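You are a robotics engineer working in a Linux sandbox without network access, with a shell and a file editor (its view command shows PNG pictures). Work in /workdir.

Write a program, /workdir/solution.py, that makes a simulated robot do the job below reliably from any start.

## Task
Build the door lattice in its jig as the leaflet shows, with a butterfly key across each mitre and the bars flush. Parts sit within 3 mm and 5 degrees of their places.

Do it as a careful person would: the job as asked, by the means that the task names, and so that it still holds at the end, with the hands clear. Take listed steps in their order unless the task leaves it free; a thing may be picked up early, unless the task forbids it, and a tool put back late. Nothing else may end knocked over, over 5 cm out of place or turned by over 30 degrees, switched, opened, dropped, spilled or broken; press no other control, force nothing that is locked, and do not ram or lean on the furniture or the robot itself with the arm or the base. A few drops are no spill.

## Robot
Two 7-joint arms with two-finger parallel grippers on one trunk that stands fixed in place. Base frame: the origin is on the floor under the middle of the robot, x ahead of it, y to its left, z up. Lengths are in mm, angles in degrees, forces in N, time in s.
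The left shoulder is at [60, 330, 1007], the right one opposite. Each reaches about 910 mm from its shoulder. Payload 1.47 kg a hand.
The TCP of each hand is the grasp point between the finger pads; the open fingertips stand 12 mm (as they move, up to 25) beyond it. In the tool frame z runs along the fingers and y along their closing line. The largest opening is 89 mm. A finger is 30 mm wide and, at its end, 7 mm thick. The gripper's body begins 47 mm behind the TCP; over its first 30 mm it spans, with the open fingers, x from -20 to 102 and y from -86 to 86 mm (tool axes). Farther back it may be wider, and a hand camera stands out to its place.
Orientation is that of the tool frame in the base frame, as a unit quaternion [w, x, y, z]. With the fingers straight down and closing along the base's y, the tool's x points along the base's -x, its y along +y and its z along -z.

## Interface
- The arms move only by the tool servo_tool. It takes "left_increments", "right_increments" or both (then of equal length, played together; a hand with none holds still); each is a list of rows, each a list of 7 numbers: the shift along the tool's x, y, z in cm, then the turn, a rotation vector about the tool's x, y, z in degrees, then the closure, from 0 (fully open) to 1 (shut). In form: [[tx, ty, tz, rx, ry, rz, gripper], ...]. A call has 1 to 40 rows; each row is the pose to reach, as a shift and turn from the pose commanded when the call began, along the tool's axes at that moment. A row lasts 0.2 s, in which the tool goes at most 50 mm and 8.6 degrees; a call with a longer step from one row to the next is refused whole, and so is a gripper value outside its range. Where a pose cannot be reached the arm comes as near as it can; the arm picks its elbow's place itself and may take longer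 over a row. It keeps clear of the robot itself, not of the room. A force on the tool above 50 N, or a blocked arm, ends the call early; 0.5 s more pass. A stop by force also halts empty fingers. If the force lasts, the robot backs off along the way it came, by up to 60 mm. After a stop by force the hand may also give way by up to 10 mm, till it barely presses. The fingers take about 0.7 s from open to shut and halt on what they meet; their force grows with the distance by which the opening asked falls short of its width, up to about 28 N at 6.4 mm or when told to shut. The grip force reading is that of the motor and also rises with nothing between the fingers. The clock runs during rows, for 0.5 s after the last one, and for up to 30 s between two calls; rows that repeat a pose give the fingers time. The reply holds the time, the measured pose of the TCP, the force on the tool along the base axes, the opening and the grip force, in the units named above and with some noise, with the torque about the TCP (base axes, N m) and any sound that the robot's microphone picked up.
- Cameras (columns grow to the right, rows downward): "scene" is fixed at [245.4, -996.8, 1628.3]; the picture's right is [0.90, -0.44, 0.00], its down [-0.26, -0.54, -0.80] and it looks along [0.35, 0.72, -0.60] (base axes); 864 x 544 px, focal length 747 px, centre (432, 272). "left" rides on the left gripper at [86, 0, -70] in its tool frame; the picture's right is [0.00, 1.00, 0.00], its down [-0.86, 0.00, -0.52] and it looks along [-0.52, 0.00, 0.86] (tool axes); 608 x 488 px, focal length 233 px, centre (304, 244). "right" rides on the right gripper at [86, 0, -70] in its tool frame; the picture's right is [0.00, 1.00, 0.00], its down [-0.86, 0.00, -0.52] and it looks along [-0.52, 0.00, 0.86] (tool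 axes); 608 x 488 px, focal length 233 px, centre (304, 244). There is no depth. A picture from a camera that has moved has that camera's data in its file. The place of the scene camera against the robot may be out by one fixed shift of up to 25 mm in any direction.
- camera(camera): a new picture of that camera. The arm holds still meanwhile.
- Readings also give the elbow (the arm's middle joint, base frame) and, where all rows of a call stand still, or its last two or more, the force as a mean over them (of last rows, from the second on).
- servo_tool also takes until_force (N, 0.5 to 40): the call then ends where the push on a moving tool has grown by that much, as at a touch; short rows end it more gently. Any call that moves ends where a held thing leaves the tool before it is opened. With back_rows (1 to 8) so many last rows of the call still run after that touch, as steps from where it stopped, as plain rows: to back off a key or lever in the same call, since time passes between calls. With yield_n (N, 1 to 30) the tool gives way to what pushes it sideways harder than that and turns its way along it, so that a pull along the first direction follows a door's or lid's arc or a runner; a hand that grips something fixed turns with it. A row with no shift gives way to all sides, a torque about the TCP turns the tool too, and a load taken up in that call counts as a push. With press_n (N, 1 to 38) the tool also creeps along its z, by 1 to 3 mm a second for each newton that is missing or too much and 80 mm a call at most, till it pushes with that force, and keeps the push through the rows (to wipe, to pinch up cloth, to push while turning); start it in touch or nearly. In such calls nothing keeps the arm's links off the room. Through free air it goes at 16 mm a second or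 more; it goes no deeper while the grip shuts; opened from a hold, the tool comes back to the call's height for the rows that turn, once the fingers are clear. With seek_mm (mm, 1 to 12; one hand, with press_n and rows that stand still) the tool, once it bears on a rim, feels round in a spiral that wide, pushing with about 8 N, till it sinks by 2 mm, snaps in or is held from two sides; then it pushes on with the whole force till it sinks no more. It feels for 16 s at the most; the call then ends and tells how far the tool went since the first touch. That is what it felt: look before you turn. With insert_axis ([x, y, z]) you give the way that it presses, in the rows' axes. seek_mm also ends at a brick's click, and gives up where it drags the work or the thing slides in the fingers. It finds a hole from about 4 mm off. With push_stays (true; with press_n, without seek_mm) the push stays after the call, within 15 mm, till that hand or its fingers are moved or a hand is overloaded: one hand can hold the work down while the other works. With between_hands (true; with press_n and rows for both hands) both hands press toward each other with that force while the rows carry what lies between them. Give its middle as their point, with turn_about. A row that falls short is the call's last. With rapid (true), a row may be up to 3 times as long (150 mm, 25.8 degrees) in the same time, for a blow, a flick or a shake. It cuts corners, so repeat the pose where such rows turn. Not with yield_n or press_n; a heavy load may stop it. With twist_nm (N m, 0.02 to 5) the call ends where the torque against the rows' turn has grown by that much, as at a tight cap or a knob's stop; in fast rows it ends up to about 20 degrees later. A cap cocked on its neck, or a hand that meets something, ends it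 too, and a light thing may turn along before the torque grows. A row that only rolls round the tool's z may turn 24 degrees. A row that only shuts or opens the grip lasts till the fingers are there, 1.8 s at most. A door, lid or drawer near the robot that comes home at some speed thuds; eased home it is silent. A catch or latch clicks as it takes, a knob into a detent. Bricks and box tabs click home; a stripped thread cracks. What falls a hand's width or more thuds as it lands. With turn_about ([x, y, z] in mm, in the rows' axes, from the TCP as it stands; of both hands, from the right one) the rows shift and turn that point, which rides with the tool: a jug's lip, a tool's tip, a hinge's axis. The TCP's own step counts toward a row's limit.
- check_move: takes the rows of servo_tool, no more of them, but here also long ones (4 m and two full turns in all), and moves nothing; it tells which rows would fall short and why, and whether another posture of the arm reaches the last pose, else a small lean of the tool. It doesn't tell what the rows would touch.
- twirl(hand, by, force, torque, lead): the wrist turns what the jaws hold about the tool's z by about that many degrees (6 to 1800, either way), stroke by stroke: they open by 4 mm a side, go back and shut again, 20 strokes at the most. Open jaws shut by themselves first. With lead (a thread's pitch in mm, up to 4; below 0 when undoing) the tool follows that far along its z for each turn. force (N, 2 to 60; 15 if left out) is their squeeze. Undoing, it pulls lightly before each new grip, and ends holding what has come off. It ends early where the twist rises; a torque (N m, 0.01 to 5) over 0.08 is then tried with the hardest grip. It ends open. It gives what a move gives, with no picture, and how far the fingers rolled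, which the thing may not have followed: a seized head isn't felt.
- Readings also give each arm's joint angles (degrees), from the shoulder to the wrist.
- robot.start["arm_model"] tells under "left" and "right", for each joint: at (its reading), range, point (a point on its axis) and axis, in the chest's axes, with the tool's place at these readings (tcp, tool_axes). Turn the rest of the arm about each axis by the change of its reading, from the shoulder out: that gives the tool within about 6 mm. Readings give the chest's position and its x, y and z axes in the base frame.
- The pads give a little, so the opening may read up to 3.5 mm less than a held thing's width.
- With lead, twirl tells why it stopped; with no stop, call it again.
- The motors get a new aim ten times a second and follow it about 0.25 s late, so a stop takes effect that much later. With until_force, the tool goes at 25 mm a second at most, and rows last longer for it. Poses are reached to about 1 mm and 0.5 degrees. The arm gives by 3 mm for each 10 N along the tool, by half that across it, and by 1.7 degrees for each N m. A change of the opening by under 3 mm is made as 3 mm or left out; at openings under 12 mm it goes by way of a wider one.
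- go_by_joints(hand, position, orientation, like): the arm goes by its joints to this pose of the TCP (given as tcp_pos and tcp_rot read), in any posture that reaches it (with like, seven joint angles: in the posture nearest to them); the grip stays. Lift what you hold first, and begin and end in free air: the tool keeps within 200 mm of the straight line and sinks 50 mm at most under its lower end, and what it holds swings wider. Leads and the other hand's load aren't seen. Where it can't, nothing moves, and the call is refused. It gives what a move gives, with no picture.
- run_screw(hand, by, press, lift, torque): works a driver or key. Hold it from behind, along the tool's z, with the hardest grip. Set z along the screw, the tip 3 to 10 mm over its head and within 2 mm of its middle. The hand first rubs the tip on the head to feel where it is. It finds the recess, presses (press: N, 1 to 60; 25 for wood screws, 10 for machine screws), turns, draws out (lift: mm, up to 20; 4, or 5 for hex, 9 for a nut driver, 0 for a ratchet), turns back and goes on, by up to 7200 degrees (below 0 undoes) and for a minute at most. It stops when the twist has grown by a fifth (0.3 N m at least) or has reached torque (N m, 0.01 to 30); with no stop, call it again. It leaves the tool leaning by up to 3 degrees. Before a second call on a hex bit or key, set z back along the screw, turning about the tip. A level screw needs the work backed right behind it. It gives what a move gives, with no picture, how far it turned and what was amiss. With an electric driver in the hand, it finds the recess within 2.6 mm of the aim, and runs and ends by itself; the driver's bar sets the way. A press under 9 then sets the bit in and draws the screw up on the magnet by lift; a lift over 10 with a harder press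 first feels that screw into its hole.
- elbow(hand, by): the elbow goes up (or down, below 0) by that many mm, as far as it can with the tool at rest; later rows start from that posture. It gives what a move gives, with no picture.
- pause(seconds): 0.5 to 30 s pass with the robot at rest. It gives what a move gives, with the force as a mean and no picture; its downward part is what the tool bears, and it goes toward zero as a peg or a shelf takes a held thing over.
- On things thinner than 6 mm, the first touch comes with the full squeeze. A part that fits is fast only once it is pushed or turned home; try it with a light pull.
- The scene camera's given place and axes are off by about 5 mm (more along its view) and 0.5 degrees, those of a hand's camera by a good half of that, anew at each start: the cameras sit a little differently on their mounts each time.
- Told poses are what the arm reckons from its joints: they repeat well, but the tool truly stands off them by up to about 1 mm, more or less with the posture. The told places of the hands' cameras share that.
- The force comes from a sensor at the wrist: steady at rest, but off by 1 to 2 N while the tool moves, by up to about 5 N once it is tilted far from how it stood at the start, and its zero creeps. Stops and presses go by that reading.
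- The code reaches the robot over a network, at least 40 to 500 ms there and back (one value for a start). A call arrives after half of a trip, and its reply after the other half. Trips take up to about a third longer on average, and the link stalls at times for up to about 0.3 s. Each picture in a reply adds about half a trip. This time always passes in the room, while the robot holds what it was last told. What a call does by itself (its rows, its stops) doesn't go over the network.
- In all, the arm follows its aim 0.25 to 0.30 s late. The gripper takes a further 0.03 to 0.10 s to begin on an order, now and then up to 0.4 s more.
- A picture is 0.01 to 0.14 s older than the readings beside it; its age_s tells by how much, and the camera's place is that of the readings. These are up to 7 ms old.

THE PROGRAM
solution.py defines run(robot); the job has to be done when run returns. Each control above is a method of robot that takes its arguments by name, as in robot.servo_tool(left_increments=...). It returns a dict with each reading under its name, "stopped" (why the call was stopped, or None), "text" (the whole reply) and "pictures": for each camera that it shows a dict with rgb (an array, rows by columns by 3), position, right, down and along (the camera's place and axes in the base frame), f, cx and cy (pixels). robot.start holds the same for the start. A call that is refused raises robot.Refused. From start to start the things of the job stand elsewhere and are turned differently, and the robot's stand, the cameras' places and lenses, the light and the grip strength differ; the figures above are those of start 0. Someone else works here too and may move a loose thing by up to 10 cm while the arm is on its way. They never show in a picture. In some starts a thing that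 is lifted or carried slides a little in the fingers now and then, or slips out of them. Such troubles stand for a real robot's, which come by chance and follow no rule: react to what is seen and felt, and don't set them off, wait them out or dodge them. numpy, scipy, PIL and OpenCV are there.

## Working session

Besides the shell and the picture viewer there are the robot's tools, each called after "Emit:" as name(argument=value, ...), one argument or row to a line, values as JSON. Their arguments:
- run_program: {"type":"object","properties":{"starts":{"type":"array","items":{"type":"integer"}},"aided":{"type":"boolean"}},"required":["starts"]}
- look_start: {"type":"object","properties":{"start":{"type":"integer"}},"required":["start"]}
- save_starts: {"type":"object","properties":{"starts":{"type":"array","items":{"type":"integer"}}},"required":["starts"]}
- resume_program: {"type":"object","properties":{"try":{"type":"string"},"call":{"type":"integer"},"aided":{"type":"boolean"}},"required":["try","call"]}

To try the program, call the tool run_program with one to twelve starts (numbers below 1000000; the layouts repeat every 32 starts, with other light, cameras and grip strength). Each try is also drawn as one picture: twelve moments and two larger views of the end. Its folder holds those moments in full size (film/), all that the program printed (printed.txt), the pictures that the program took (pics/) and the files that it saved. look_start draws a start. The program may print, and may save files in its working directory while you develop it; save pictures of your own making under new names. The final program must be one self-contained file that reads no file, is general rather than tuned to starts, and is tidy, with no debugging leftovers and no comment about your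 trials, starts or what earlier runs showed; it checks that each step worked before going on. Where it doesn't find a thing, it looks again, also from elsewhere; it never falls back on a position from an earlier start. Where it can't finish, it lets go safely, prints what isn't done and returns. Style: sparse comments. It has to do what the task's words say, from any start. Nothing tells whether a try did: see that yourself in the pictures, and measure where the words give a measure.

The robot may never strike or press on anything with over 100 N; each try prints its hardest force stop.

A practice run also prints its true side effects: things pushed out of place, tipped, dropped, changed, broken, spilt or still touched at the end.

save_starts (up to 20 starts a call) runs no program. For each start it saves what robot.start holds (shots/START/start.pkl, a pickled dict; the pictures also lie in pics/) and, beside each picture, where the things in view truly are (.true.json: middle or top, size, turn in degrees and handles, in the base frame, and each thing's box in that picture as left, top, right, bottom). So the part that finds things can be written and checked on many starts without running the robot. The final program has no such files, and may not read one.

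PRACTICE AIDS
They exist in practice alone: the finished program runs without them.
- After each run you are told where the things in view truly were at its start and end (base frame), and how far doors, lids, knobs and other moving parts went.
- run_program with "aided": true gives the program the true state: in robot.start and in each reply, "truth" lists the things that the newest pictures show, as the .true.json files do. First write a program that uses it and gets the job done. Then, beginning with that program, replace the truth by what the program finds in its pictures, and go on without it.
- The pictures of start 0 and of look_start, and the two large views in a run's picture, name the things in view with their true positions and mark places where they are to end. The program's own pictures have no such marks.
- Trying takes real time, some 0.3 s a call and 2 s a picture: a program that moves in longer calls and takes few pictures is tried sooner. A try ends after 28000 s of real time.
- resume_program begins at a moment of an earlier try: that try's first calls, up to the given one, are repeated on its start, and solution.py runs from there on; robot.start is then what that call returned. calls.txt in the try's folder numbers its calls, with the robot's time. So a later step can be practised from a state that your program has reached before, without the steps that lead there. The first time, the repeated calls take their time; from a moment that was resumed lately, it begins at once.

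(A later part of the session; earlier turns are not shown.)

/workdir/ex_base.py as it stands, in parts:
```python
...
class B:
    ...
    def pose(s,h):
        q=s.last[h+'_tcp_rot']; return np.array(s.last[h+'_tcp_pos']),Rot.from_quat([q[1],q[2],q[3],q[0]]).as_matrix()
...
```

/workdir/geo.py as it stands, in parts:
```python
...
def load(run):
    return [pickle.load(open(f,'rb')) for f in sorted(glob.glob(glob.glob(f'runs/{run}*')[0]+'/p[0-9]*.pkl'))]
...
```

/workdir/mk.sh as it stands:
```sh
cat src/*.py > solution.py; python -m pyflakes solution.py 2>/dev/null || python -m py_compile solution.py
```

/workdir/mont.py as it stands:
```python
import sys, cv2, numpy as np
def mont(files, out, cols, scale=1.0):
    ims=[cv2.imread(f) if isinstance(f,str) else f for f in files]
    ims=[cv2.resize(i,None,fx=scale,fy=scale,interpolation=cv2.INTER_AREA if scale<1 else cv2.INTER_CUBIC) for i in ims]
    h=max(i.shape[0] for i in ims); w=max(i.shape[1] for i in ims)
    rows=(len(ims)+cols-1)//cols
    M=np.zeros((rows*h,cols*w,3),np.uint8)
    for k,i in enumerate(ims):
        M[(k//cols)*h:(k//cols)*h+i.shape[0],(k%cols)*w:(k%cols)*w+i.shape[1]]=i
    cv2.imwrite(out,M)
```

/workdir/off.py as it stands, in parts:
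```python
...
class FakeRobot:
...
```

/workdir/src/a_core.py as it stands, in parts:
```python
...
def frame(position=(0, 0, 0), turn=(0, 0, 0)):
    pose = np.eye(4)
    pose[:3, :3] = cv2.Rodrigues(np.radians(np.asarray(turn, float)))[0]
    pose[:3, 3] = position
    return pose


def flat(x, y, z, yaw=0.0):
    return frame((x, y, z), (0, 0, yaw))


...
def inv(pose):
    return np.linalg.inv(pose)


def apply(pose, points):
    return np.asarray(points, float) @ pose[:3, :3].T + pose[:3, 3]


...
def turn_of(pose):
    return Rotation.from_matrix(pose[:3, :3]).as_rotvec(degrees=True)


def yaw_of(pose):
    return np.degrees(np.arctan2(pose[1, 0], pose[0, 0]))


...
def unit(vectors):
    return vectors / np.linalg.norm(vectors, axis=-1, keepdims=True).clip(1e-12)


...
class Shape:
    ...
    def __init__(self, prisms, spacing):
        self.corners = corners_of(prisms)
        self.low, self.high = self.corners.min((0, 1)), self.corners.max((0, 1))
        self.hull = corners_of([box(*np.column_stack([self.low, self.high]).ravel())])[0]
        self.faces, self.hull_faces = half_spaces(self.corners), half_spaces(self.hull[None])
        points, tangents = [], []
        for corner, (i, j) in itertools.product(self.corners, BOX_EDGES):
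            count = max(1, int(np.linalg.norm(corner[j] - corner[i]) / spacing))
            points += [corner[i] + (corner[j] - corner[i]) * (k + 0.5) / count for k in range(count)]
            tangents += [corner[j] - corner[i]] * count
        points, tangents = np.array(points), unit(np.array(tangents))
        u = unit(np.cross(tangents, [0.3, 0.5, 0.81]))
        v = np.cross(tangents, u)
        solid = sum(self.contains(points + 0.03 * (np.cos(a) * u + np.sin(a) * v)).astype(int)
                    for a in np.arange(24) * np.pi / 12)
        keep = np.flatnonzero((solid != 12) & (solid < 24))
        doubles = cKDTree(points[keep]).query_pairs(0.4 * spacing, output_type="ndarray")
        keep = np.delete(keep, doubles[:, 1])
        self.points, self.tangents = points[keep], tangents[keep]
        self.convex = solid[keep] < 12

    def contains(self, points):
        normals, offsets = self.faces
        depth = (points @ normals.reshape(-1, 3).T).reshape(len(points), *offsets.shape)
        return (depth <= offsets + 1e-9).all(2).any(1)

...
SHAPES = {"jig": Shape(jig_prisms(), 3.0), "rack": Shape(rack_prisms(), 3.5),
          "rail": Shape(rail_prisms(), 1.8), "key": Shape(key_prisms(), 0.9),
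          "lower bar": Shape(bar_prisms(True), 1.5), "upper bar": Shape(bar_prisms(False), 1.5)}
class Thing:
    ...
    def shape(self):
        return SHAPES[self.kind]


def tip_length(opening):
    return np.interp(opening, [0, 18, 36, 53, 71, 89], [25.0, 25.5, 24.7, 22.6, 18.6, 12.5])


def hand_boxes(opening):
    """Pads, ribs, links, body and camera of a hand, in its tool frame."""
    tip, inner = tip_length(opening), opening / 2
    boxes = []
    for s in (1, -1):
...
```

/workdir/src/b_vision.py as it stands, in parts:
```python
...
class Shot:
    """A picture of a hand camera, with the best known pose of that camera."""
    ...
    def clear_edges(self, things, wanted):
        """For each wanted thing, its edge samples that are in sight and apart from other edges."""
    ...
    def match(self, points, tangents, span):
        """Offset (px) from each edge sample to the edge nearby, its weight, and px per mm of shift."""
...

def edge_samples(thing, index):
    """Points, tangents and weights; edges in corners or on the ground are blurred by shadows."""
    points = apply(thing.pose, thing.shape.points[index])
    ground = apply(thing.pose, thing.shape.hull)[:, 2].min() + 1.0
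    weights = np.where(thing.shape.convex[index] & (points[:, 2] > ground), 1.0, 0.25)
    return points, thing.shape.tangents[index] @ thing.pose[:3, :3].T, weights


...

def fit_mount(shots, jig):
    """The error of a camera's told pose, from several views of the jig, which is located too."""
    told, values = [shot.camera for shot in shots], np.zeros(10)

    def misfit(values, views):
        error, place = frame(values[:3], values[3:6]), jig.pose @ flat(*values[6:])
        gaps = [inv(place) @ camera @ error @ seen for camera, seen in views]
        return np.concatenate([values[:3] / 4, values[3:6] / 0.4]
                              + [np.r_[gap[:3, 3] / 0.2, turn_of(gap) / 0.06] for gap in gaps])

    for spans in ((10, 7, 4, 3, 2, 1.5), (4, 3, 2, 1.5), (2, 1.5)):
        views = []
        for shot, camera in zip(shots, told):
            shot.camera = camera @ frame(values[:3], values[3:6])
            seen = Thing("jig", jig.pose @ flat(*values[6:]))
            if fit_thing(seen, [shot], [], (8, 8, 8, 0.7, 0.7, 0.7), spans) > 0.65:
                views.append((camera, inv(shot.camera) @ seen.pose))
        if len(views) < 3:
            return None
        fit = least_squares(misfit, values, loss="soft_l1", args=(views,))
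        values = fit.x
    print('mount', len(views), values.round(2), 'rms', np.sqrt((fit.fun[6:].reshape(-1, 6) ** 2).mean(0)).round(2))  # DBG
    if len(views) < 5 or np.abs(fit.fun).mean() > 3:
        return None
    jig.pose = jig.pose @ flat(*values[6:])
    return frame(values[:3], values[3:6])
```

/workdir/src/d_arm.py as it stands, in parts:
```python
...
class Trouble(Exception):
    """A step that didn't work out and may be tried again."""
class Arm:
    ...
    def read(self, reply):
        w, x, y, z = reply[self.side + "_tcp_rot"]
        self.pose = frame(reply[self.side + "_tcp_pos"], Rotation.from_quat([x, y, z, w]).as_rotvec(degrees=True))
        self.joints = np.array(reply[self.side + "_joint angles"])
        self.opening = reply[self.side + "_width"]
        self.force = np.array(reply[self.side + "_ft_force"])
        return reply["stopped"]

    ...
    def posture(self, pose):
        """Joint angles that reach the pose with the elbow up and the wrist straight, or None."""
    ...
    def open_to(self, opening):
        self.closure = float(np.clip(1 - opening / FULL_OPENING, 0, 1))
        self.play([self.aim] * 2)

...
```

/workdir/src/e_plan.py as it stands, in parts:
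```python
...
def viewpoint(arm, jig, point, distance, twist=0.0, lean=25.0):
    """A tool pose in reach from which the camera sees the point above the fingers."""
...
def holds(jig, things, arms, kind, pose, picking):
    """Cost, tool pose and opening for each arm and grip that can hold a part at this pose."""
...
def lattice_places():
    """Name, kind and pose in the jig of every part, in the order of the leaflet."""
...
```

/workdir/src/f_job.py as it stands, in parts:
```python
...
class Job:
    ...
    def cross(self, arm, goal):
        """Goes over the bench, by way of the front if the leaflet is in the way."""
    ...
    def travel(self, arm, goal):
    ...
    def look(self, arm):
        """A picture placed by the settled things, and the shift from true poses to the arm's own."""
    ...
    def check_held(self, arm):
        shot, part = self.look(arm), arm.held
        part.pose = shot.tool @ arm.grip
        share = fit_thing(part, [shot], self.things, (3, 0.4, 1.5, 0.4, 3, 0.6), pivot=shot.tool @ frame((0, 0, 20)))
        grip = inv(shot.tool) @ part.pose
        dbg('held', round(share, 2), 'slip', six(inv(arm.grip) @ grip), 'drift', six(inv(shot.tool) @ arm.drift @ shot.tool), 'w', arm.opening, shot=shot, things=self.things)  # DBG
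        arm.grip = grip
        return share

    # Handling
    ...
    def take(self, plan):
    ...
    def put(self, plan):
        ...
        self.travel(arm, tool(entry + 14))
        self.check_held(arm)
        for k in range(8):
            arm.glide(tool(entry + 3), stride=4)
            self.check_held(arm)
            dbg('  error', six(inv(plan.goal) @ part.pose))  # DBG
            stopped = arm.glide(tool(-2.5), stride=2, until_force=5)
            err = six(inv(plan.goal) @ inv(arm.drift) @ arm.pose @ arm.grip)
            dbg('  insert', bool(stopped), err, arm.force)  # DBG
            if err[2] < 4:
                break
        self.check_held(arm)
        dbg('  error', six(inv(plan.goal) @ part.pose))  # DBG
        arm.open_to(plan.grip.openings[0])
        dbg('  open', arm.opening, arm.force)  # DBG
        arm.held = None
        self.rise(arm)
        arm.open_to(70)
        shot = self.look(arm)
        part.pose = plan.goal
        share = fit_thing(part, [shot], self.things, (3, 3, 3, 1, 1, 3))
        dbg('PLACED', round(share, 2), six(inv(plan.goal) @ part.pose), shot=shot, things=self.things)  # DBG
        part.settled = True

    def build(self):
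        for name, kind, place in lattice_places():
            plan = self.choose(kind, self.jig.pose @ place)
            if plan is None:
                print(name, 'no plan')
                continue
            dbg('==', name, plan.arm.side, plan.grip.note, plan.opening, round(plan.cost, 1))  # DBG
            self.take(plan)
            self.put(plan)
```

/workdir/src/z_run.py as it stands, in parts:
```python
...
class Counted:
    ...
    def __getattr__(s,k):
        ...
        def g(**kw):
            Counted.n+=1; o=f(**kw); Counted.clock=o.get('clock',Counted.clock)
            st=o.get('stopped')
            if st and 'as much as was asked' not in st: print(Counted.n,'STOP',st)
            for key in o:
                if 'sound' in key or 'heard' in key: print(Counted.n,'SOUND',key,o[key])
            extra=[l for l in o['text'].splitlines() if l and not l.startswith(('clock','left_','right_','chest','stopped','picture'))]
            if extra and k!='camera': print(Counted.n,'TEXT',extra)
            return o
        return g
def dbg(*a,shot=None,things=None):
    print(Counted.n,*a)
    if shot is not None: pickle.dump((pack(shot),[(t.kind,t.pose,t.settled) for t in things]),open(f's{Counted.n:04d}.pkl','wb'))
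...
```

```bash
cd /workdir && sed -i "s/not l.startswith(('clock','left_','right_','chest','stopped','picture'))/not l.startswith(('clock','left_','right_','chest','stopped','picture')) and 'allow a turn' not in l/" src/z_run.py; grep TEXT runs/015_start*/printed.txt | grep -v '\["[a-z]* joints allow[^"]*"\]$' | head; grep -v TEXT runs/015_start4/printed.txt | sed 's/drift \[[^]]*\]//; s/  */ /g' | cut -c1-150 | head -175
```

```text
runs/015_start4/printed.txt:344 TEXT ['right hand out of reach, approached as far as the arm can: row 7 (row 7: the arm is stretched; short by 4.0 mm and 1.0 degrees)', "right joints allow a turn about the tool's z of: [140.0, -210.0]"]
runs/015_start4/printed.txt:345 TEXT ['right hand out of reach, approached as far as the arm can: row 1 (row 1: the arm is stretched; short by 3.0 mm and 0.0 degrees)', "right joints allow a turn about the tool's z of: [140.0, -220.0]"]
runs/015_start4/printed.txt:347 TEXT ['right hand out of reach, approached as far as the arm can: row 3 (row 3: the arm is stretched; short by 3.0 mm and 0.0 degrees)', "right joints allow a turn about the tool's z of: [140.0, -210.0]"]
runs/015_start4/printed.txt:348 TEXT ['right hand out of reach, approached as far as the arm can: row 2 (row 2: the arm is stretched; short by 5.0 mm and 1.0 degrees)', "right joints allow a turn about the tool's z of: [140.0, -220.0]"]
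runs/015_start4/printed.txt:350 TEXT ['right hand out of reach, approached as far as the arm can: row 3 (row 3: the arm is stretched; short by 3.0 mm and 0.0 degrees)', "right joints allow a turn about the tool's z of: [140.0, -220.0]"]
runs/015_start4/printed.txt:351 TEXT ['right hand out of reach, approached as far as the arm can: row 1 (row 1: the arm is stretched; short by 4.0 mm and 1.0 degrees)', "right joints allow a turn about the tool's z of: [140.0, -220.0]"]
runs/015_start4/printed.txt:353 TEXT ['right hand out of reach, approached as far as the arm can: row 4 (row 4: the arm is stretched; short by 4.0 mm and 1.0 degrees)', "right joints allow a turn about the tool's z of: [140.0, -210.0]"]
runs/015_start4/printed.txt:432 TEXT ['right hand out of reach, approached as far as the arm can: row 2 (row 2: the arm is stretched; short by 12.0 mm and 0.0 degrees)', "right joints allow a turn about the tool's z of: [150.0, -210.0]"]
 reject ['jig'] [712. 28. 740.] [0.47]
mount 7 [ 1.38 -0.12 -1.92 -0.05 0.16 -0.02 0.82 -0.94 -1.11 0.17] rms [1.66 2.28 1.07 0.95 0.9 1.11]
mount 7 [-2.16 -2.36 -3.43 0.06 0.18 0.05 0.52 0.87 0.73 0.09] rms [1.42 1.85 1.16 0.64 0.39 0.78]
18
83 == near rail left (array([-10.9, 0. , 5. ]), 0, 20, 32) 45 1.9
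86 seen 1.0 [ 0.42 0.33 0.13 -0. 0. -0.02] 
87 down None [-0.14 -0.02 0.08 -0.11 -0.13 -0.01] 45.1 [-0.3 -0.1 -0.1]
88 seen 1.0 [ 0.02 0.1 0.07 -0. -0. -0.01] 
89 down None [-0.35 0.33 -0.14 -0.1 -0.14 -0.02] 45.1 [-0.1 0.1 0.2]
90 shut 32.1 [-0.2 0.1 0.1] [-0.47 0.4 -0.18 -0.1 -0.14 -0.02]
92 held 1.0 slip [ 0.58 -0.24 0.33 -0.06 -0.06 0.07] w 32.1
97 held 0.99 slip [-0.02 -0.06 0.02 -0.05 -0. -0. ] w 32.1
99 held 1.0 slip [-0.01 0.01 0.04 -0.02 -0.03 -0. ] w 32.1
99 error [-0.05 0.15 24.87 -0.14 -0.22 0.09]
100 insert True [ 0.2 0.48 0.35 -0.2 -0.05 0.07] [-0.1 0.2 0.6]
101 held 0.92 slip [-0.01 0.05 0.13 0.02 0.2 -0.07] w 32.1
101 error [ 0.07 0.45 0.15 -0.14 0.02 0.02]
102 open 36.5 [0. 0. 0.1]
105 PLACED 0.89 [ 0.15 0.61 0.33 0.29 -0.12 0.02]
105 == right rail left (array([-9.1, 0. , 5. ]), 0, 30, 32) 45 2.6
109 seen 0.99 [-0.05 -0.62 -0.09 -0. 0. -0.01] 
110 down None [-0.44 -0.19 -0.27 -0.2 0.12 -0.26] 44.3 [-0.4 0. -0.1]
111 seen 0.97 [-0.08 0.47 -0.07 -0. 0. 0.02] 
112 down None [ 0.1 -0.71 -0.39 -0.21 0.12 -0.24] 44.3 [-0.3 0. 0. ]
113 shut 32.1 [-0.6 0.2 1.9] [ 0.15 -0.71 -0.48 -0.21 0.12 -0.24]
115 held 0.98 slip [ 0.34 -0.28 -0.38 -0.1 0.19 -0.08] w 32.1
121 held 1.0 slip [-0.08 -0.02 0.11 -0.07 0.06 0. ] w 32.1
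123 held 1.0 slip [-0.04 -0.01 0.07 -0.05 0.03 -0. ] w 32.1
123 error [-0.25 -0.57 24.97 0.03 0.04 -0.15]
124 insert False [ 0.7 -0.29 0.53 -0.07 -0.26 -0.13] [-0.2 0.5 2.8]
125 held 0.94 slip [-0.12 0.06 -0.12 0. 0.26 0.1 ] w 32.1
125 error [ 0.34 -0.12 0.22 -0.15 -0.04 -0.02]
126 open 36.7 [-0.7 0.3 1. ]
129 PLACED 0.86 [ 0.4 0.02 0.31 0.22 -0.16 0.03]
129 == far rail left (array([ 0. , 38.2, 4.3]), -90, 26, 43.3) 45.3 13.5
133 seen 1.0 [-0.2 -0.68 -0.01 -0. 0. 0.08] 
134 down None [ 0.44 0.53 -0.02 0.29 -0.24 -0.1 ] 45.6 [-0.2 0.1 -0.1]
135 seen 1.0 [-0.09 -0.14 0.09 -0. -0. -0.06] 
136 down None [ 0.25 -0.12 0.33 0.23 -0.17 -0.16] 45.6 [-0.5 0.1 -0.2]
137 shut 43.2 [-0.6 0.1 0. ] [ 0.25 -0.12 0.11 0.31 -0.24 -0.15]
139 held 0.99 slip [-0.31 -0.03 0.07 -0.46 0.13 -0.24] w 43.2
143 held 0.98 slip [ 0. 0.03 -0.01 0.01 0.03 -0. ] w 43.2
145 held 0.99 slip [0.03 0.04 0.03 0.06 0.02 0. ] w 43.2
145 error [-0.38 0.44 24.97 0.19 0.15 0.18]
146 insert False [ 0.08 -0.28 0.17 -0.04 0.11 0.17] [-2.7 1.2 3. ]
147 held 0.97 slip [ 0.03 0.11 0.17 0.1 -0.06 -0.1 ] w 43.2
147 error [-0.1 -0.3 0.28 -0.03 0.06 0.01]
148 open 45.6 [-0.1 0.3 -0.2]
151 PLACED 0.9 [ 0.18 -0.11 0.21 -0.04 0.02 0.03]
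151 == left rail left (array([10.9, 0. , 5. ]), 180, 20, 32) 45 1.6
156 seen 1.0 [-0.05 0.01 0.02 -0. -0. -0.01] 
157 down None [-0.24 -0.31 -0.17 -0.15 -0.17 0.13] 44.3 [-0.2 0. -0.1]
158 seen 1.0 [ 0. -0.01 0. -0. 0. 0.01] 
159 down None [ 0.08 -0.31 0.14 -0.15 -0.17 0.14] 44.3 [-0.1 0.1 -0.4]
160 shut 32.1 [-0.7 0.1 0.3] [ 0.08 -0.31 0.14 -0.15 -0.06 0.14]
162 held 0.99 slip [-0.33 0.18 -0.12 -0.15 0.05 0.1 ] w 32.1
165 held 0.94 slip [ 0.01 -0.01 0.16 -0.11 -0.03 0.01] w 32.1
167 held 0.99 slip [ 0. -0.06 0.05 -0.1 -0.04 -0.01] w 32.1
167 error [ 0.46 -0.37 25.24 -0.33 -0.12 0.08]
168 insert True [-0.23 -0.12 0.6 -0.33 0.02 0.15] [-0.3 0.1 0.9]
169 held 0.67 slip [ 0.03 0.02 0.02 0. -0.06 -0.05] w 32.1
169 error [-0.22 -0.14 0.57 -0.31 -0.11 0.04]
170 open 36.5 [-0.1 0.1 -0.2]
173 PLACED 0.83 [-0.38 0.03 0.32 -0.08 0.11 0.01]
173 == far left key left (array([-14.5, 0. , 9.5]), 0, 40, 15.6) 28.6 6.7
177 seen 1.0 [ 0.16 0.17 0.05 -0. 0. 0.93] 
178 down None [ 0.44 -0.29 -0.15 -0.17 -0.24 0.11] 28.4 [-0.4 0. -0.1]
179 seen 1.0 [-0.03 0.04 0.07 -0. 0. -0.04] 
180 down None [-0.06 -0.15 0.14 -0.22 -0.05 0.11] 28.4 [-0.3 0.2 -0.1]
181 shut 15.9 [-0.3 0.2 -0.1] [-0.23 -0.13 0.13 -0.22 -0.05 0.11]
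183 held 0.92 slip [ 0.33 0. 0.16 -0.02 -0.06 0.06] w 15.9
187 held 0.94 slip [ 0.13 0.28 0.25 0.02 -0.13 0.06] w 15.9
189 held 1.0 slip [-0.09 0.08 1.28 0.01 -0.04 0.01] w 15.9
189 error [ 0.32 -0.11 12.07 -0.1 -0.29 -0.11]
190 insert False [ 0.68 0.17 1.42 -0.02 -0.57 -0.18] [-0.7 0.1 4.1]
191 held 0.75 slip [-0.01 0.06 0.61 0.01 0.03 0.01] w 15.9
191 error [ 0.33 0.4 2.43 -0.02 -0.54 -0.13]
192 open 19.7 [-0.2 0.2 -0.1]
195 PLACED 1.0 [ 0.1 0.06 2.74 -0.01 0.01 1.66]
far right key no plan
195 == near left key left (array([0. , 7. , 9.5]), -90, 20, 27.7) 40.7 2.6
200 seen 0.89 [ 1.1 -0.45 0.03 0. -0. 0.06] 
201 down None [ 0.17 -0. 0.36 0.05 0.18 0.07] 40.8 [-0.4 0.2 -0.1]
202 seen 0.81 [-0.04 -0.27 0.04 0. -0. 0.09] 
203 down None [ 0.67 -0.07 0.07 0.02 0.18 0.15] 40.8 [-0.3 0.4 0. ]
204 shut 28.1 [-0.4 0.5 -0.1] [ 0.53 -0.07 0.02 0.02 0.18 0.15]
206 held 0.0 slip [-0.06 0.49 -1.17 -0.74 0.01 -0.1 ] w 28.1
209 held 0.0 slip [-0.09 0.24 -0.46 0.31 0.01 0.03] w 28.1
211 held 0.0 slip [-0.03 0.05 0.14 0.27 0. -0. ] w 28.1
211 error [-0.1 -0.29 11.26 0.6 -0.04 0.22]
212 insert False [-0.15 0.06 -0.87 -0.06 0.18 0.24] [-0.5 0.3 2.5]
213 held 0.0 slip [-0.04 0.26 0.36 1.07 0. 0.04] w 28.1
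213 error [-0.15 0.01 -0.64 0.94 0.13 0.23]
214 open 32.1 [-0.2 0.3 0.1]
217 PLACED 1.0 [-0.19 -0.99 1.29 -0.05 0.02 0.16]
217 == near right key right (array([0. , 7. , 9.5]), -90, 20, 27.7) 40.7 2.8
223 seen 0.9 [ 0.71 -0.49 0.03 0. -0. 0.09] 
224 down None [-0.08 0.55 -0.38 -0.27 -0.19 0.3 ] 40.8 [ 0.2 -0.2 0.6]
225 seen 0.93 [-0.23 -0.03 0.04 0. -0. -0.35] 
226 down None [ 0.55 0.91 -0.11 -0.16 -0.16 -0.06] 40.8 [ 0.1 -0.1 0.6]
227 shut 28.1 [-0.1 -0.2 0.8] [ 0.55 0.91 -0.11 -0.16 -0.16 -0.06]
229 held 0.0 slip [ 0.06 -0.02 -0.9 -1.25 -0. -0.04] w 28.1
232 held 0.0 slip [ 0.06 0.23 -0.33 0.08 -0.02 0.1 ] w 28.1
234 held 0.0 slip [ 0.08 0.06 0.03 -0.23 -0.01 0.03] w 28.1
234 error [-0.17 0.42 11.45 -0.19 0.02 0.02]
235 insert False [-0.64 -0.37 -0.65 -0.41 0.15 -0.06] [-0.9 -0.6 3.4]
236 held 0.0 slip [-0.04 0.32 0.23 0.8 0.01 -0.05] w 28.1
236 error [-0.38 0.14 -0.5 0.52 0.07 -0.05]
237 open 32.1 [ 0. -0.2 0.5]
240 PLACED 0.95 [ 0.02 -1.1 2.52 0.13 -0.16 0.03]
240 == lower bar 1 right (array([ 0. , -2. , 10.3]), 90, 45, 42.9) 45.3 8.9
244 seen 0.97 [ 0.62 0.1 -0.06 -0. 0. 0.12] 
245 down None [ 0.62 -0.18 -0.72 0.04 -0.19 0.01] 45.1 [-0.3 0. 0.4]
246 seen 0.95 [ 0.01 -0.15 -0.09 -0. -0. 0.01] 
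247 down None [ 0.3 -0.29 -0.12 0.04 -0.22 -0.02] 45.1 [-0.2 0.2 0.1]
248 shut 43.2 [-0.4 0.1 0.4] [ 0.37 -0.29 -0.33 0.04 -0.22 -0.02]
250 held 0.92 slip [-0.38 0.24 -0.69 0.14 0.05 -0.17] w 43.2
259 held 0.82 slip [ 0.1 0.05 -0.07 0.43 -0.04 -0.05] w 43.2
261 held 0.87 slip [ 0.02 0.08 -0.04 0.52 0.02 0.01] w 43.2
261 error [ 1.03 0.3 20.95 0.59 -0.21 -0.07]
262 insert False [ 0.03 0.33 -0.23 0.14 0.12 -0.05] [ 0.2 -0.7 3. ]
263 held 0.82 slip [ 0.03 -0.37 -0.17 -0.82 0.03 -0.06] w 43.2
263 error [ 0.24 -0.04 -0.27 -0.61 0.18 -0.11]
264 open 45.6 [ 0.3 -0.4 2.5]
267 PLACED 0.61 [ 0.55 -0.21 3.47 -0.06 0.22 -0.15]
267 == lower bar 2 right (array([-48. , 0. , 6.8]), 0, 40, 8) 21 5.9
270 seen 0.94 [ 0.53 -0.47 -0.03 -0. -0. -0.1 ] 
271 down None [ 0.08 0.48 -0.75 0.41 -0.12 -0.15] 21.3 [ 0.3 -0.4 0.3]
272 seen 0.96 [-0.05 -0.01 -0.06 -0. 0. 0.08] 
273 down None [-0.07 -0.01 -0.18 0.39 -0.1 -0.12] 21.3 [ 0.3 -0.3 0.3]
274 shut 8.1 [ 0.4 -0.2 0.3] [-0.01 0.39 -0.26 -0.02 -0.1 0.34]
276 held 0.99 slip [-0.03 0.42 0.8 0.01 -0.53 -0.02] w 8.1
284 held 0.83 slip [ 0.07 0.09 -0.02 -0. 0.12 -0.08] w 8.1
286 held 0.87 slip [-0.14 -0.03 0.24 -0.03 -0. 0.01] w 8.1
286 error [-0.4 0.42 21.35 -0.11 0.06 0.09]
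287 insert False [-0.23 0.31 -0.09 -0.15 -0.02 0.08] [-1. -0.4 3.3]
288 held 0.89 slip [-0.03 -0.32 0.41 0.03 -0.1 -0.16] w 8.1
288 error [-0.21 -0.16 0.3 -0.17 -0.09 -0.1 ]
289 open 12.4 [-0.2 0.1 0.4]
292 PLACED 0.77 [-0.45 -0.57 1.25 0.17 0.61 -0.2 ]
292 == lower bar 3 right (array([-6.5, 0. , 6.8]), 0, 30, 8) 16.6 2.9
296 seen 1.0 [-0.01 0.45 0.08 0. 0. -0.04] 
297 down None [-0.33 -0.07 -0.61 0.22 0.27 0.05] 15.9 [ 0.3 -0.3 0.5]
298 seen 0.95 [ 0.06 0.24 0.11 -0. -0. 0.05] 
299 down None [-0.06 0.83 -0.27 0.21 0.29 0.11] 15.9 [ 0.3 -0.4 0.6]
300 shut 8.1 [ 0.3 -1.2 2.6] [ 0.26 -0.07 -0.43 -0.01 0.15 0.05]
302 held 0.97 slip [ 0.24 0.27 0.12 -0.02 0.69 0.11] w 8.1
307 held 0.71 slip [-0.19 0.26 -0.74 0.09 -1.34 -0.09] w 8.1
309 held 0.81 slip [ 0.02 -0.01 -0.22 0.02 -0.27 0.01] w 8.1
309 error [ 0.17 -0.29 20.27 -0.02 -0.35 -0.05]
310 insert False [ 0.27 -0.25 -0.37 -0.17 -0.09 -0.01] [-0.1 -0.6 3.7]
311 held 0.84 slip [ 0.19 -0.05 0.08 -0.01 -1.12 0.03] w 8.1
311 error [ 0.24 -0.42 -0.51 -0.1 -1.19 -0.01]
312 open 12.4 [-0.2 0.1 0.3]
315 PLACED 0.94 [ 0.83 -0.55 -0.12 0.04 0.08 0.04]
lower bar 4 no plan
315 == upper bar 1 right (array([-6.5, 0. , 6.8]), 0, 30, 8) 16.6 2.9
319 seen 1.0 [ 0.86 -0.26 -0.08 -0. -0. -0.03] 
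320 down None [-0.27 -0.13 -0.44 -0.06 -0.34 -0.04] 16.5 [ 0.3 -0.3 0.5]
321 seen 0.62 [-0.15 -0.22 0. 0. -0. 0.06] 
322 down None [ 0.16 -0.56 -0.15 -0.08 -0.19 0. ] 16.5 [0.5 0. 0.6]
323 shut 8.1 [ 0.5 -0.2 0.5] [ 0.26 -0.56 -0.32 -0.08 -0.19 0. ]
325 held 0.62 slip [-0.72 0.33 0.19 0.01 -0.85 -0.02] w 8.1
329 held 0.62 slip [-0.83 0.01 0.15 0.02 -1.75 -0.07] w 8.1
331 held 0.62 slip [-0.44 0.02 0.17 0.01 -1. -0.02] w 8.1
331 error [-0.68 -0.24 21.22 -0.15 -0.98 0.11]
332 insert True [-1.03 0.47 14.79 -0. -0.62 0.09] [-0.3 -0.3 0.3]
334 held 0.62 slip [ 0.23 0.07 0.28 0.05 -1.22 -0.19] w 8.1
334 error [ 0.25 -0.57 22.28 0.19 -1.2 -0.1 ]
335 insert True [ 0.68 0.2 18.38 0.3 -0.84 -0.16] [-1. -0.4 1. ]
337 held 0.62 slip [ 0.96 -0.01 0.69 0.03 -2.56 -0.06] w 8.1
337 error [ 0.56 -0.51 20.29 -0.17 -2.73 -0.11]
338 insert True [-0.2 -0.38 11.7 -0.14 -1.27 -0.16] [0.1 0.4 0.9]
340 held 0.38 slip [ 2.66 -0.02 1.17 0.04 -3.41 -0.07] w 8.1
340 error [ 3.3 -0.59 22.14 -0.1 -3.26 -0.06]
```

View /workdir/runs/015_start4/film.png

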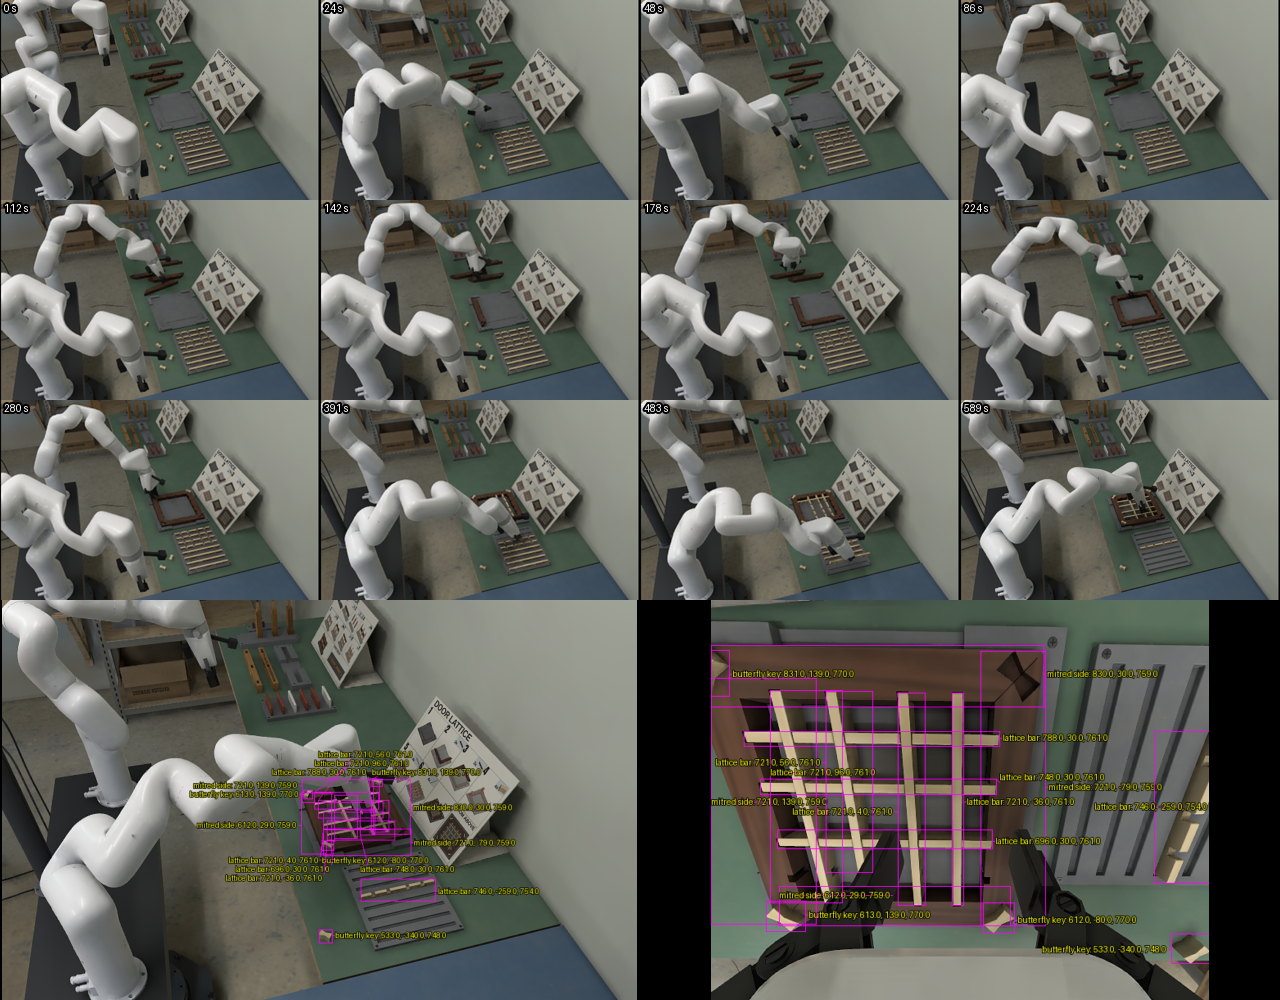

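```bash
cd /workdir && grep -v TEXT runs/015_start4/printed.txt | sed 's/drift \[[^]]*\]//; s/  */ /g' | cut -c1-150 | sed -n '176,400p' | grep -v -e seen -e down -e shut -e open | head -90; python - <<'EOF'
import pickle,numpy as np
for n in (0,4):
    s=pickle.load(open(f'shots/{n}/start.pkl','rb'))
    m=s['arm_model']['right']
    for k,v in m.items(): print(k,v)
EOF
```

```text
341 insert True [ 2.57 0.04 12.59 0.16 -1.79 0.13] [ 0.8 -0.4 1.4]
343 held 0.62 slip [-0.74 -0.14 0.31 0.01 -3.26 0.12] w 8.1
343 error [-1.58 -0.69 20.91 -0.32 -2.57 -0. ]
344 insert True [-1.64 -0.74 13.02 0.19 -1.69 0.02] [2.1 1.7 0.6]
346 held 0.62 slip [-0.19 0.01 0.3 -0. -0.96 0.06] w 8.1
346 error [-1.73 -0.69 13.61 0.17 -2.67 0. ]
347 insert False [-1.7 -0.73 13.59 0.21 -2.65 -0.06] [6.9 3.9 2. ]
349 held 0.62 slip [-0.09 -0. 0.23 -0.01 -0.25 0.08] w 8.1
349 error [-2.08 -0.68 14.28 0.61 -2.55 -0.04]
350 insert True [-2.1 -0.3 14.05 0.9 -2.43 -0.03] [2.4 1.9 0.6]
352 held 0.62 slip [ 0.05 -0.03 0.26 0.01 0.22 -0.07] w 8.1
352 error [-2.16 -0.68 14.76 0.87 -2.32 -0.06]
353 insert False [-1.94 -0.93 13.91 0.85 -2.09 0.23] [5.7 4.2 2.1]
354 held 0.62 slip [-0.02 0.07 0.24 0.03 0.45 -0.26] w 8.1
354 error [-2.06 -0.58 14.13 0.94 -1.61 -0.1 ]
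358 PLACED 0.75 [-0.12 -0.2 6.22 0.2 0.13 -0.07]
358 == upper bar 2 right (array([-6.5, 0. , 6.8]), 0, 30, 8) 21 2.2
371 held 0.62 slip [-0.86 0.26 0.08 -0. -0.72 0.04] w 8.1
375 held 0.62 slip [-0.82 0.05 0.18 0.03 -1.74 -0.09] w 8.1
377 held 0.62 slip [-0.35 0.02 0.22 0.01 -0.99 -0.01] w 8.1
377 error [ 0.39 0.35 21.9 0.04 -1.35 -0.08]
378 insert True [ 0.49 0.51 17.38 -0.1 -0.87 0.08] [ 0. -0.3 0.8]
380 held 0.62 slip [ 0.98 0.03 0.65 0.01 -1.69 -0.05] w 8.1
380 error [-0.06 0.1 21.72 0.24 -1.41 -0.06]
381 insert True [-1.13 -0.23 9.58 0.05 -0.55 -0.06] [-0.1 -0.1 0.2]
383 held 0.62 slip [ 1.5 -0.07 0.77 0.01 -3.74 -0. ] w 8.1
383 error [ 2.14 -0.05 23.51 0.21 -3.89 -0.02]
384 insert True [ 1.72 0.53 12.19 -0.06 -1.51 -0.02] [0.2 0.1 1.5]
386 held 0.62 slip [ 0.38 0. 0.56 0.02 -3.69 -0.02] w 8.1
386 error [ 0.25 -0.37 21.32 0.34 -3.67 -0.11]
387 insert True [-0.38 -0.36 1.6 0.28 -0.34 -0.11] [0.1 0.1 0.8]
388 held 0.0 slip [ 0.7 -0.09 0.49 0. -1.72 0.06] w 8.1
388 error [ 0.42 -0.28 1.95 0.28 -2.06 -0.12]
392 PLACED 0.5 [-0.48 -0.33 4.9 0.03 0.01 -0.08]
392 == upper bar 3 right (array([-12. , 0. , 6.8]), 0, 20, 8) 16.6 2.1
402 held 0.62 slip [-0.55 0.38 0.26 0.04 -0.58 -0.22] w 8.1
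405 held 0.62 slip [-0.45 -0.03 0.29 0.02 -1.47 -0.07] w 8.1
407 held 0.62 slip [-0.29 0.01 0.32 0.01 -0.69 -0.04] w 8.1
407 error [-0.55 0.29 21.9 0.31 -0.65 0.12]
408 insert True [-1.05 0.1 17.27 0.26 -0.76 0.05] [ 0.3 -0.2 0.6]
410 held 0.62 slip [ 0.54 -0.06 0.57 0.02 -1.74 -0.05] w 8.1
410 error [ 0.77 0.2 21.07 -0.11 -1.37 -0.02]
411 insert True [ 1.01 0.15 18.42 -0.27 -1.34 -0.19] [0.1 0. 0.5]
413 held 0.62 slip [ 0.35 -0.02 0.64 0. -1.95 0.09] w 8.1
413 error [ 0.55 0.33 20.85 0.16 -1.63 -0.02]
414 insert True [ 0.1 0.58 18.07 0.29 -1.19 -0.06] [-0.3 -0.2 0.5]
416 held 0.62 slip [ 0.19 -0. 0.49 0. -1.36 0.03] w 8.1
416 error [ 0.24 -0.22 21.98 -0.05 -1.24 0.5 ]
417 insert True [-0.09 0.13 18.73 -0.08 -0.95 0.29] [0.2 0.2 0.1]
419 held 0.62 slip [ 0.44 -0.01 0.66 0.01 -1.41 0.02] w 8.1
419 error [ 0.64 -0.64 22.55 -0.26 -1.25 -0.25]
420 insert True [ 0.57 -0.24 18.79 -0.24 -1.19 -0.3 ] [-0.2 0.1 0.6]
422 held 0.62 slip [ 0.13 -0.01 0.53 0. -0.99 0.04] w 8.1
422 error [ 0.14 -0.44 21.48 0.23 -0.46 0.4 ]
423 insert True [-0.12 -0.25 12.22 0.16 -0.65 0.23] [-0.2 0.2 0.7]
425 held 0.62 slip [ 0.95 0.03 0.86 0.02 -4.13 -0.04] w 8.1
425 error [ 1.64 -0.41 21.61 -0.07 -3.68 0.17]
426 insert True [ 0.68 -0.3 15.35 0.06 -2.6 0.06] [0.2 0.3 0.3]
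428 held 1.0 slip [ 0.43 0.04 0.13 0. -2.25 0.06] w 8.1
428 error [-0.01 0.21 20.71 -0.1 -1.97 0.08]
429 insert True [ 1.06 0.34 16.73 -0.04 -1.33 -0.12] [0. 0.2 0.8]
430 held 0.98 slip [ 0.15 -0.12 1.59 0.01 -0.93 0.12] w 8.1
430 error [ 0.6 0.09 18.13 0.04 -2.24 0. ]
434 PLACED 0.62 [-0.59 0. 4.82 0.01 -0.03 -0.26]
434 == upper bar 4 right (array([-12. , 0. , 6.8]), 0, 20, 8) 16.6 1.9
446 held 0.62 slip [-1.04 0.09 -0.08 0.02 -0.52 -0.1 ] w 8.1
449 held 0.62 slip [-0.32 0.12 0.28 0.03 -1.42 -0.18] w 8.1
451 held 0.62 slip [-0.02 0.09 0.35 0.02 -0.03 -0.1 ] w 8.1
451 error [ 0.21 0.64 21.63 0.17 -0.07 -0.18]
452 insert True [-0.06 0.29 11.06 0.2 -0.31 -0.39] [0.1 0.4 1.1]
454 held 0.12 slip [ 2.23 0. 1.33 0.01 -4.7 0.12] w 8.1
454 error [ 2.75 -0.13 22.15 -0.12 -4.43 0.27]
455 insert True [ 0.85 0.1 1.24 -0.01 -0.15 0.28] [-0.2 0.2 1.6]
456 held 0.0 slip [ 0.88 -0.03 0.79 0.01 -1.58 -0. ] w 8.1
456 error [ 1.29 -0.14 1.84 -0.03 -1.77 0.2 ]
460 PLACED 0.62 [-0.69 -0.14 4.15 0.01 -0.27 0.39]
at [77.32, -36.99, -45.17, 124.69, -25.51, 83.81, -138.51]
range [[-175.0, 175.0], [-116.0, 118.0], [-175.0, 175.0], [-3.0, 181.0], [-175.0, 175.0], [-95.0, 178.0], [-175.0, 175.0]]
point [[60.0, -330.0, 0.0], [60.0, -330.0, 0.0], [21.3, -502.0, 234.0], [64.1, -481.3, 256.3], [347.1, -276.1, 289.7], [347.1, -276.1, 289.7], [404.3, -225.8, 192.8]]
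axis [[0.0, 0.0, 1.0], [-0.9756, 0.2195, 0.0], [-0.1321, -0.587, 0.7987], [-0.5635, 0.7074, 0.4267], [0.7457, 0.6578, -0.1058], [-0.6617, 0.7498, -0.0017], [0.0026, 0.0001, -1.0]]
slides [False, False, False, False, False, False, False]
tcp [404.7, -225.8, 43.0]
tool_axes [[-1.0, 0.001, -0.0026], [0.001, 1.0, 0.0001], [0.0026, 0.0001, -1.0]]
at [-52.52, -15.44, 8.25, 116.84, 2.27, 78.49, 135.04]
range [[-175.0, 175.0], [-116.0, 118.0], [-175.0, 175.0], [-3.0, 181.0], [-175.0, 175.0], [-95.0, 178.0], [-175.0, 175.0]]
point [[60.0, -330.0, 0.0], [60.0, -330.0, 0.0], [12.5, -268.1, 282.4], [49.0, -303.3, 296.3], [299.3, -549.4, 303.6], [299.3, -549.4, 303.6], [353.0, -603.1, 206.5]]
axis [[0.0, 0.0, 1.0], [0.7935, 0.6085, 0.0], [-0.162, 0.2113, 0.9639], [0.7012, 0.712, -0.0382], [0.6927, -0.6929, -0.2001], [0.7073, 0.7069, 0.0005], [-0.0001, 0.0009, -1.0]]
slides [False, False, False, False, False, False, False]
tcp [353.0, -603.0, 56.7]
tool_axes [[-1.0, 0.001, 0.0001], [0.001, 1.0, 0.0009], [-0.0001, 0.0009, -1.0]]
```

```bash
cd /workdir && cat >> off.py <<'EOF'
def load(f):
    (p,cam,m,o),T=pickle.load(open(f,'rb')); p['rgb']=cv2.imdecode(p['rgb'],1)
    return Shot(p,cam,m,o),[Thing(*t) for t in T]
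def six(T): return np.r_[T[:3,3],turn_of(T)].round(2)
EOF
cat > t4.py <<'EOF'
from off import *
FakeRobot.start=pickle.load(open('shots/4/start.pkl','rb'))
arms=[Arm(FakeRobot,s) for s in ('left','right')]
print([(a.length,a.wrist_back,a.wrist_aside) for a in arms])
P=list(lattice_places())
for f,i in (('s0195',5),('s0315',11)):
    shot,T=load(f'runs/015_start4/{f}.pkl'); jig=T[0]; name,kind,pl=P[i]; goal=jig.pose@pl
    for g in (goal,goal@flat(0,0,0,180)):
        gv=holds(jig,T,arms,kind,g,False); print(name,len(gv))
        for p in T:
            if p.kind==kind and not p.settled:
                tk=holds(jig,[o for o in T if o is not p],arms,kind,p.pose,True)
                print('  ',six(p.pose),len(tk),[(w[0].side,w[1].note,w[0].posture(tk[w][1]),w[0].posture(gv[w][1])) for w in tk if w in gv][:2])
EOF
OMP_NUM_THREADS=1 python t4.py
```

```text
[(np.float64(648.872548493458), np.float64(246.8755825694227), np.float64(75.96753734989757)), (np.float64(648.8001149784437), np.float64(246.84631030489413), np.float64(76.04708468350402))]
far right key 0
   [522.82 -45.3  739.36  -0.     0.    44.69] 48 []
   [ 532.58 -340.12  739.37    0.      0.    -38.76] 32 []
   [ 587.23 -295.52  739.37   -0.     -0.     53.45] 36 []
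   [830.05 139.15 764.1   -0.01   0.01 -43.36] 2 []
far right key 0
   [522.82 -45.3  739.36  -0.     0.    44.69] 48 []
   [ 532.58 -340.12  739.37    0.      0.    -38.76] 32 []
   [ 587.23 -295.52  739.37   -0.     -0.     53.45] 36 []
   [830.05 139.15 764.1   -0.01   0.01 -43.36] 2 []
lower bar 4 82
   [695.43  31.06 751.24  -0.03   0.09  90.01] 69 [('right', (array([-13. ,   0. ,   6.8]), 0, 10, 8), array([ 26.06,  65.15,   1.93,  47.27,   7.97,  63.34, -66.52]), array([ 27.28,  53.28,   2.11,  68.88,   8.85,  53.38, -66.51])), ('right', (array([-12. ,   0. ,   6.8]), 0, 20, 8), array([ 22.01,  59.51,   4.42,  59.52,  17.81,  54.11, -75.64]), array([ 22.88,  50.03,   4.86,  76.7 ,  19.9 ,  46.23, -77.19]))]
lower bar 4 82
   [695.43  31.06 751.24  -0.03   0.09  90.01] 69 [('left', (array([13. ,  0. ,  6.8]), 180, 10, 8), array([ 21.12,  56.1 ,   2.14,  63.59,   9.04,  56.84, -72.45]), array([ 30.7 ,  56.24,  -1.69,  61.42,  -7.86,  67.53, 123.01])), ('left', (array([33. ,  0. ,  6.8]), 0, 10, 8), array([ 25.65,  61.04,  -1.76,  52.92,  -7.9 ,  70.44, 117.68]), array([ 26.14,  51.61,   2.15,  71.84,   9.1 ,  52.29, -67.93]))]
```

```bash
cd /workdir && python - <<'EOF'
s=open('src/a_core.py').read()
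s=s.replace('''        solid = sum(self.contains(points + 0.03 * (np.cos(a) * u + np.sin(a) * v)).astype(int)
                    for a in np.arange(24) * np.pi / 12)
''','''        probes = np.array([np.cos(a) * u + np.sin(a) * v for a in np.arange(24) * np.pi / 12])
        inside = np.array([self.contains(points + 0.03 * probe) for probe in probes])
        solid, outward = inside.sum(0), -unit((probes * inside[..., None]).sum(0))
''').replace("self.points, self.tangents = points[keep], tangents[keep]","self.points, self.tangents, self.outward = points[keep], tangents[keep], outward[keep]")
open('src/a_core.py','w').write(s)
s=open('src/b_vision.py').read()
a=s.index('def edge_samples'); b=s.index('def fit_mount')
s=s[:a]+'''def match_edges(shot, thing, index, span):
    """Points, offsets (px), weights, px per mm of shift, and px per mm that the thing seems to swell."""
    shape, axes = thing.shape, thing.pose[:3, :3]
    points = apply(thing.pose, shape.points[index])
    offset, weight, gain = shot.match(points, shape.tangents[index] @ axes.T, span)
    weight = weight * np.where(thing.crisp(index), 1.0, 0.25)
    return points, offset, weight, gain, (gain * (shape.outward[index] @ axes.T)).sum(1)


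def robust_step(pivot, prior, freedom, matches, span, sign=1):
    """The motion about the pivot that best closes the matched offsets."""
    points, offset, weight, gain, swell = (np.concatenate(column) for column in zip(*matches))
    gain = sign * gain @ pivot[:3, :3]
    slope = np.column_stack([gain, np.radians(np.cross(apply(inv(pivot), points), gain)), swell])
    gone = inv(prior) @ pivot
    gone, stiffness = np.r_[gone[:3, 3], turn_of(gone), 0], np.maximum((*freedom, 0.5), 1e-4) ** -2.0
    step = np.zeros(7)
    for scale in np.geomspace(span, max(0.3, span / 5), 6):
        trust = weight / (1 + ((offset - slope @ step) / scale) ** 2)
        step = np.linalg.solve(slope.T @ (slope * trust[:, None]) + np.diag(stiffness),
                               slope.T @ (trust * offset) - stiffness * gone)
    return pivot @ frame(step[:3], step[3:6]) @ inv(pivot)


def fit_thing(thing, shots, things, freedom, spans=(5, 3, 2, 1.5), pivot=None):
    """Moves the thing onto its edges; freedom is the spread of shifts and turns at the pivot."""
    things = [t for t in things if t is not thing] + [thing]
    if pivot is None:
        pivot = flat(*thing.hull.mean(0), yaw_of(thing.pose))
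    prior = pivot
    for count, span in enumerate(spans):
        if count % 2 == 0:
            seen = [(shot, shot.clear_edges(things, [thing])[thing]) for shot in shots]
            seen = [(shot, index) for shot, index in seen if len(index)]
        if not seen:
            return 0.0
        motion = robust_step(pivot, prior, freedom, [match_edges(s, thing, i, span) for s, i in seen], span)
        thing.pose, pivot = motion @ thing.pose, motion @ pivot
    return support(thing, seen)


def support(thing, seen):
    """Share of the expected edges that are there, for the worse of two edge directions."""
    found, lengthwise = [], []
    for shot, index in seen:
        _, offset, weight, gain, _ = match_edges(shot, thing, index, 3)
        near = np.abs(offset) < 0.55 + 0.25 * np.linalg.norm(gain, axis=1)
        crisp = thing.crisp(index)
        found += list((near & (weight > 0))[crisp])
        lengthwise += list(np.abs(thing.shape.tangents[index[crisp], 0]) > 0.9)
    found, lengthwise = np.array(found, bool), np.array(lengthwise, bool)
    shares = [found[group].mean() for group in (lengthwise, ~lengthwise) if group.sum() > 2]
    return min(shares) if len(found) > 15 else 0.0


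def fit_camera(shot, things, spans=(3, 2, 1.5)):
    """Corrects the camera's pose by the things whose places are settled."""
    seen = []
    for thing, index in shot.clear_edges(things, [t for t in things if t.settled]).items():
        rays = apply(thing.pose, thing.shape.points[index]) - shot.eye
        index = index[unit(rays)[:, 2] < -0.45]
        if len(index) > 20:
            seen.append((thing, index))
    start, freedom = shot.camera, (0.5, 0.5, 0.5, 0.04, 0.04, 0.04)
    for span in spans if seen else ():
        matches = [match_edges(shot, thing, index, span) for thing, index in seen]
        shot.camera = robust_step(shot.camera, start, freedom, matches, span, -1) @ shot.camera


'''+s[b:]
open('src/b_vision.py','w').write(s)
s=open('src/a_core.py').read()
s=s.replace('''        return SHAPES[self.kind]
''','''        return SHAPES[self.kind]

    @property
    def hull(self):
        return apply(self.pose, self.shape.hull)

    def crisp(self, index):
        """Which of these edge samples lie neither in a corner nor on the ground, where shadows blur them."""
        heights = apply(self.pose, self.shape.points[index])[:, 2]
        return self.shape.convex[index] & (heights > self.hull[:, 2].min() + 1)
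''')
open('src/a_core.py','w').write(s)
s=open('src/f_job.py').read()
s=s.replace("share = fit_thing(part, [shot], self.things, (3, 0.4, 1.5, 0.4, 3, 0.6), pivot=shot.tool @ frame((0, 0, 20)))","share = fit_thing(part, [shot], self.things, (2, 2, 0.02, 0.02, 0.01, 1))")
s=s.replace("        part.settled = True\n","        part.pose = plan.goal\n        fit_thing(part, [shot], self.things, (0.3, 0.3, 0, 0, 0, 0.3))\n        part.settled = True\n")
s=s.replace("err, arm.force)","err, arm.force, arm.joints.round(), (arm.posture(arm.pose) if arm.posture(arm.pose) is not None else np.zeros(1)).round())")
s=s.replace("            self.take(plan)\n            self.put(plan)\n","""            try:
                self.take(plan)
                self.put(plan)
            except Trouble as e:
                dbg('TROUBLE', e, plan.arm.opening)
                plan.arm.held = None; plan.arm.open_to(89)
                self.travel(plan.arm, viewpoint(plan.arm, self.jig, plan.arm.pose[:3, 3] * (1, 1, 0) + (0, 0, 750), 200))
                dbg('lost', shot=self.look(plan.arm), things=self.things)
                self.things.remove(plan.part)
                return
""")
s=s.replace("        arm.grip = grip\n","        arm.grip = grip\n        if arm.opening < 4: raise Trouble('lost')\n")
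open('src/f_job.py','w').write(s)
s=open('src/z_run.py').read()
s=s.replace("def dbg(*a,shot=None,things=None):\n    print(Counted.n,*a)","import builtins\ndef print(*a):\n    with open('log.txt','a') as f: builtins.print(*a,file=f)\ndef dbg(*a,shot=None,things=None):\n    print(Counted.n,*a)")
open('src/z_run.py','w').write(s)
EOF
sh mk.sh
```

```text
(no output)
```

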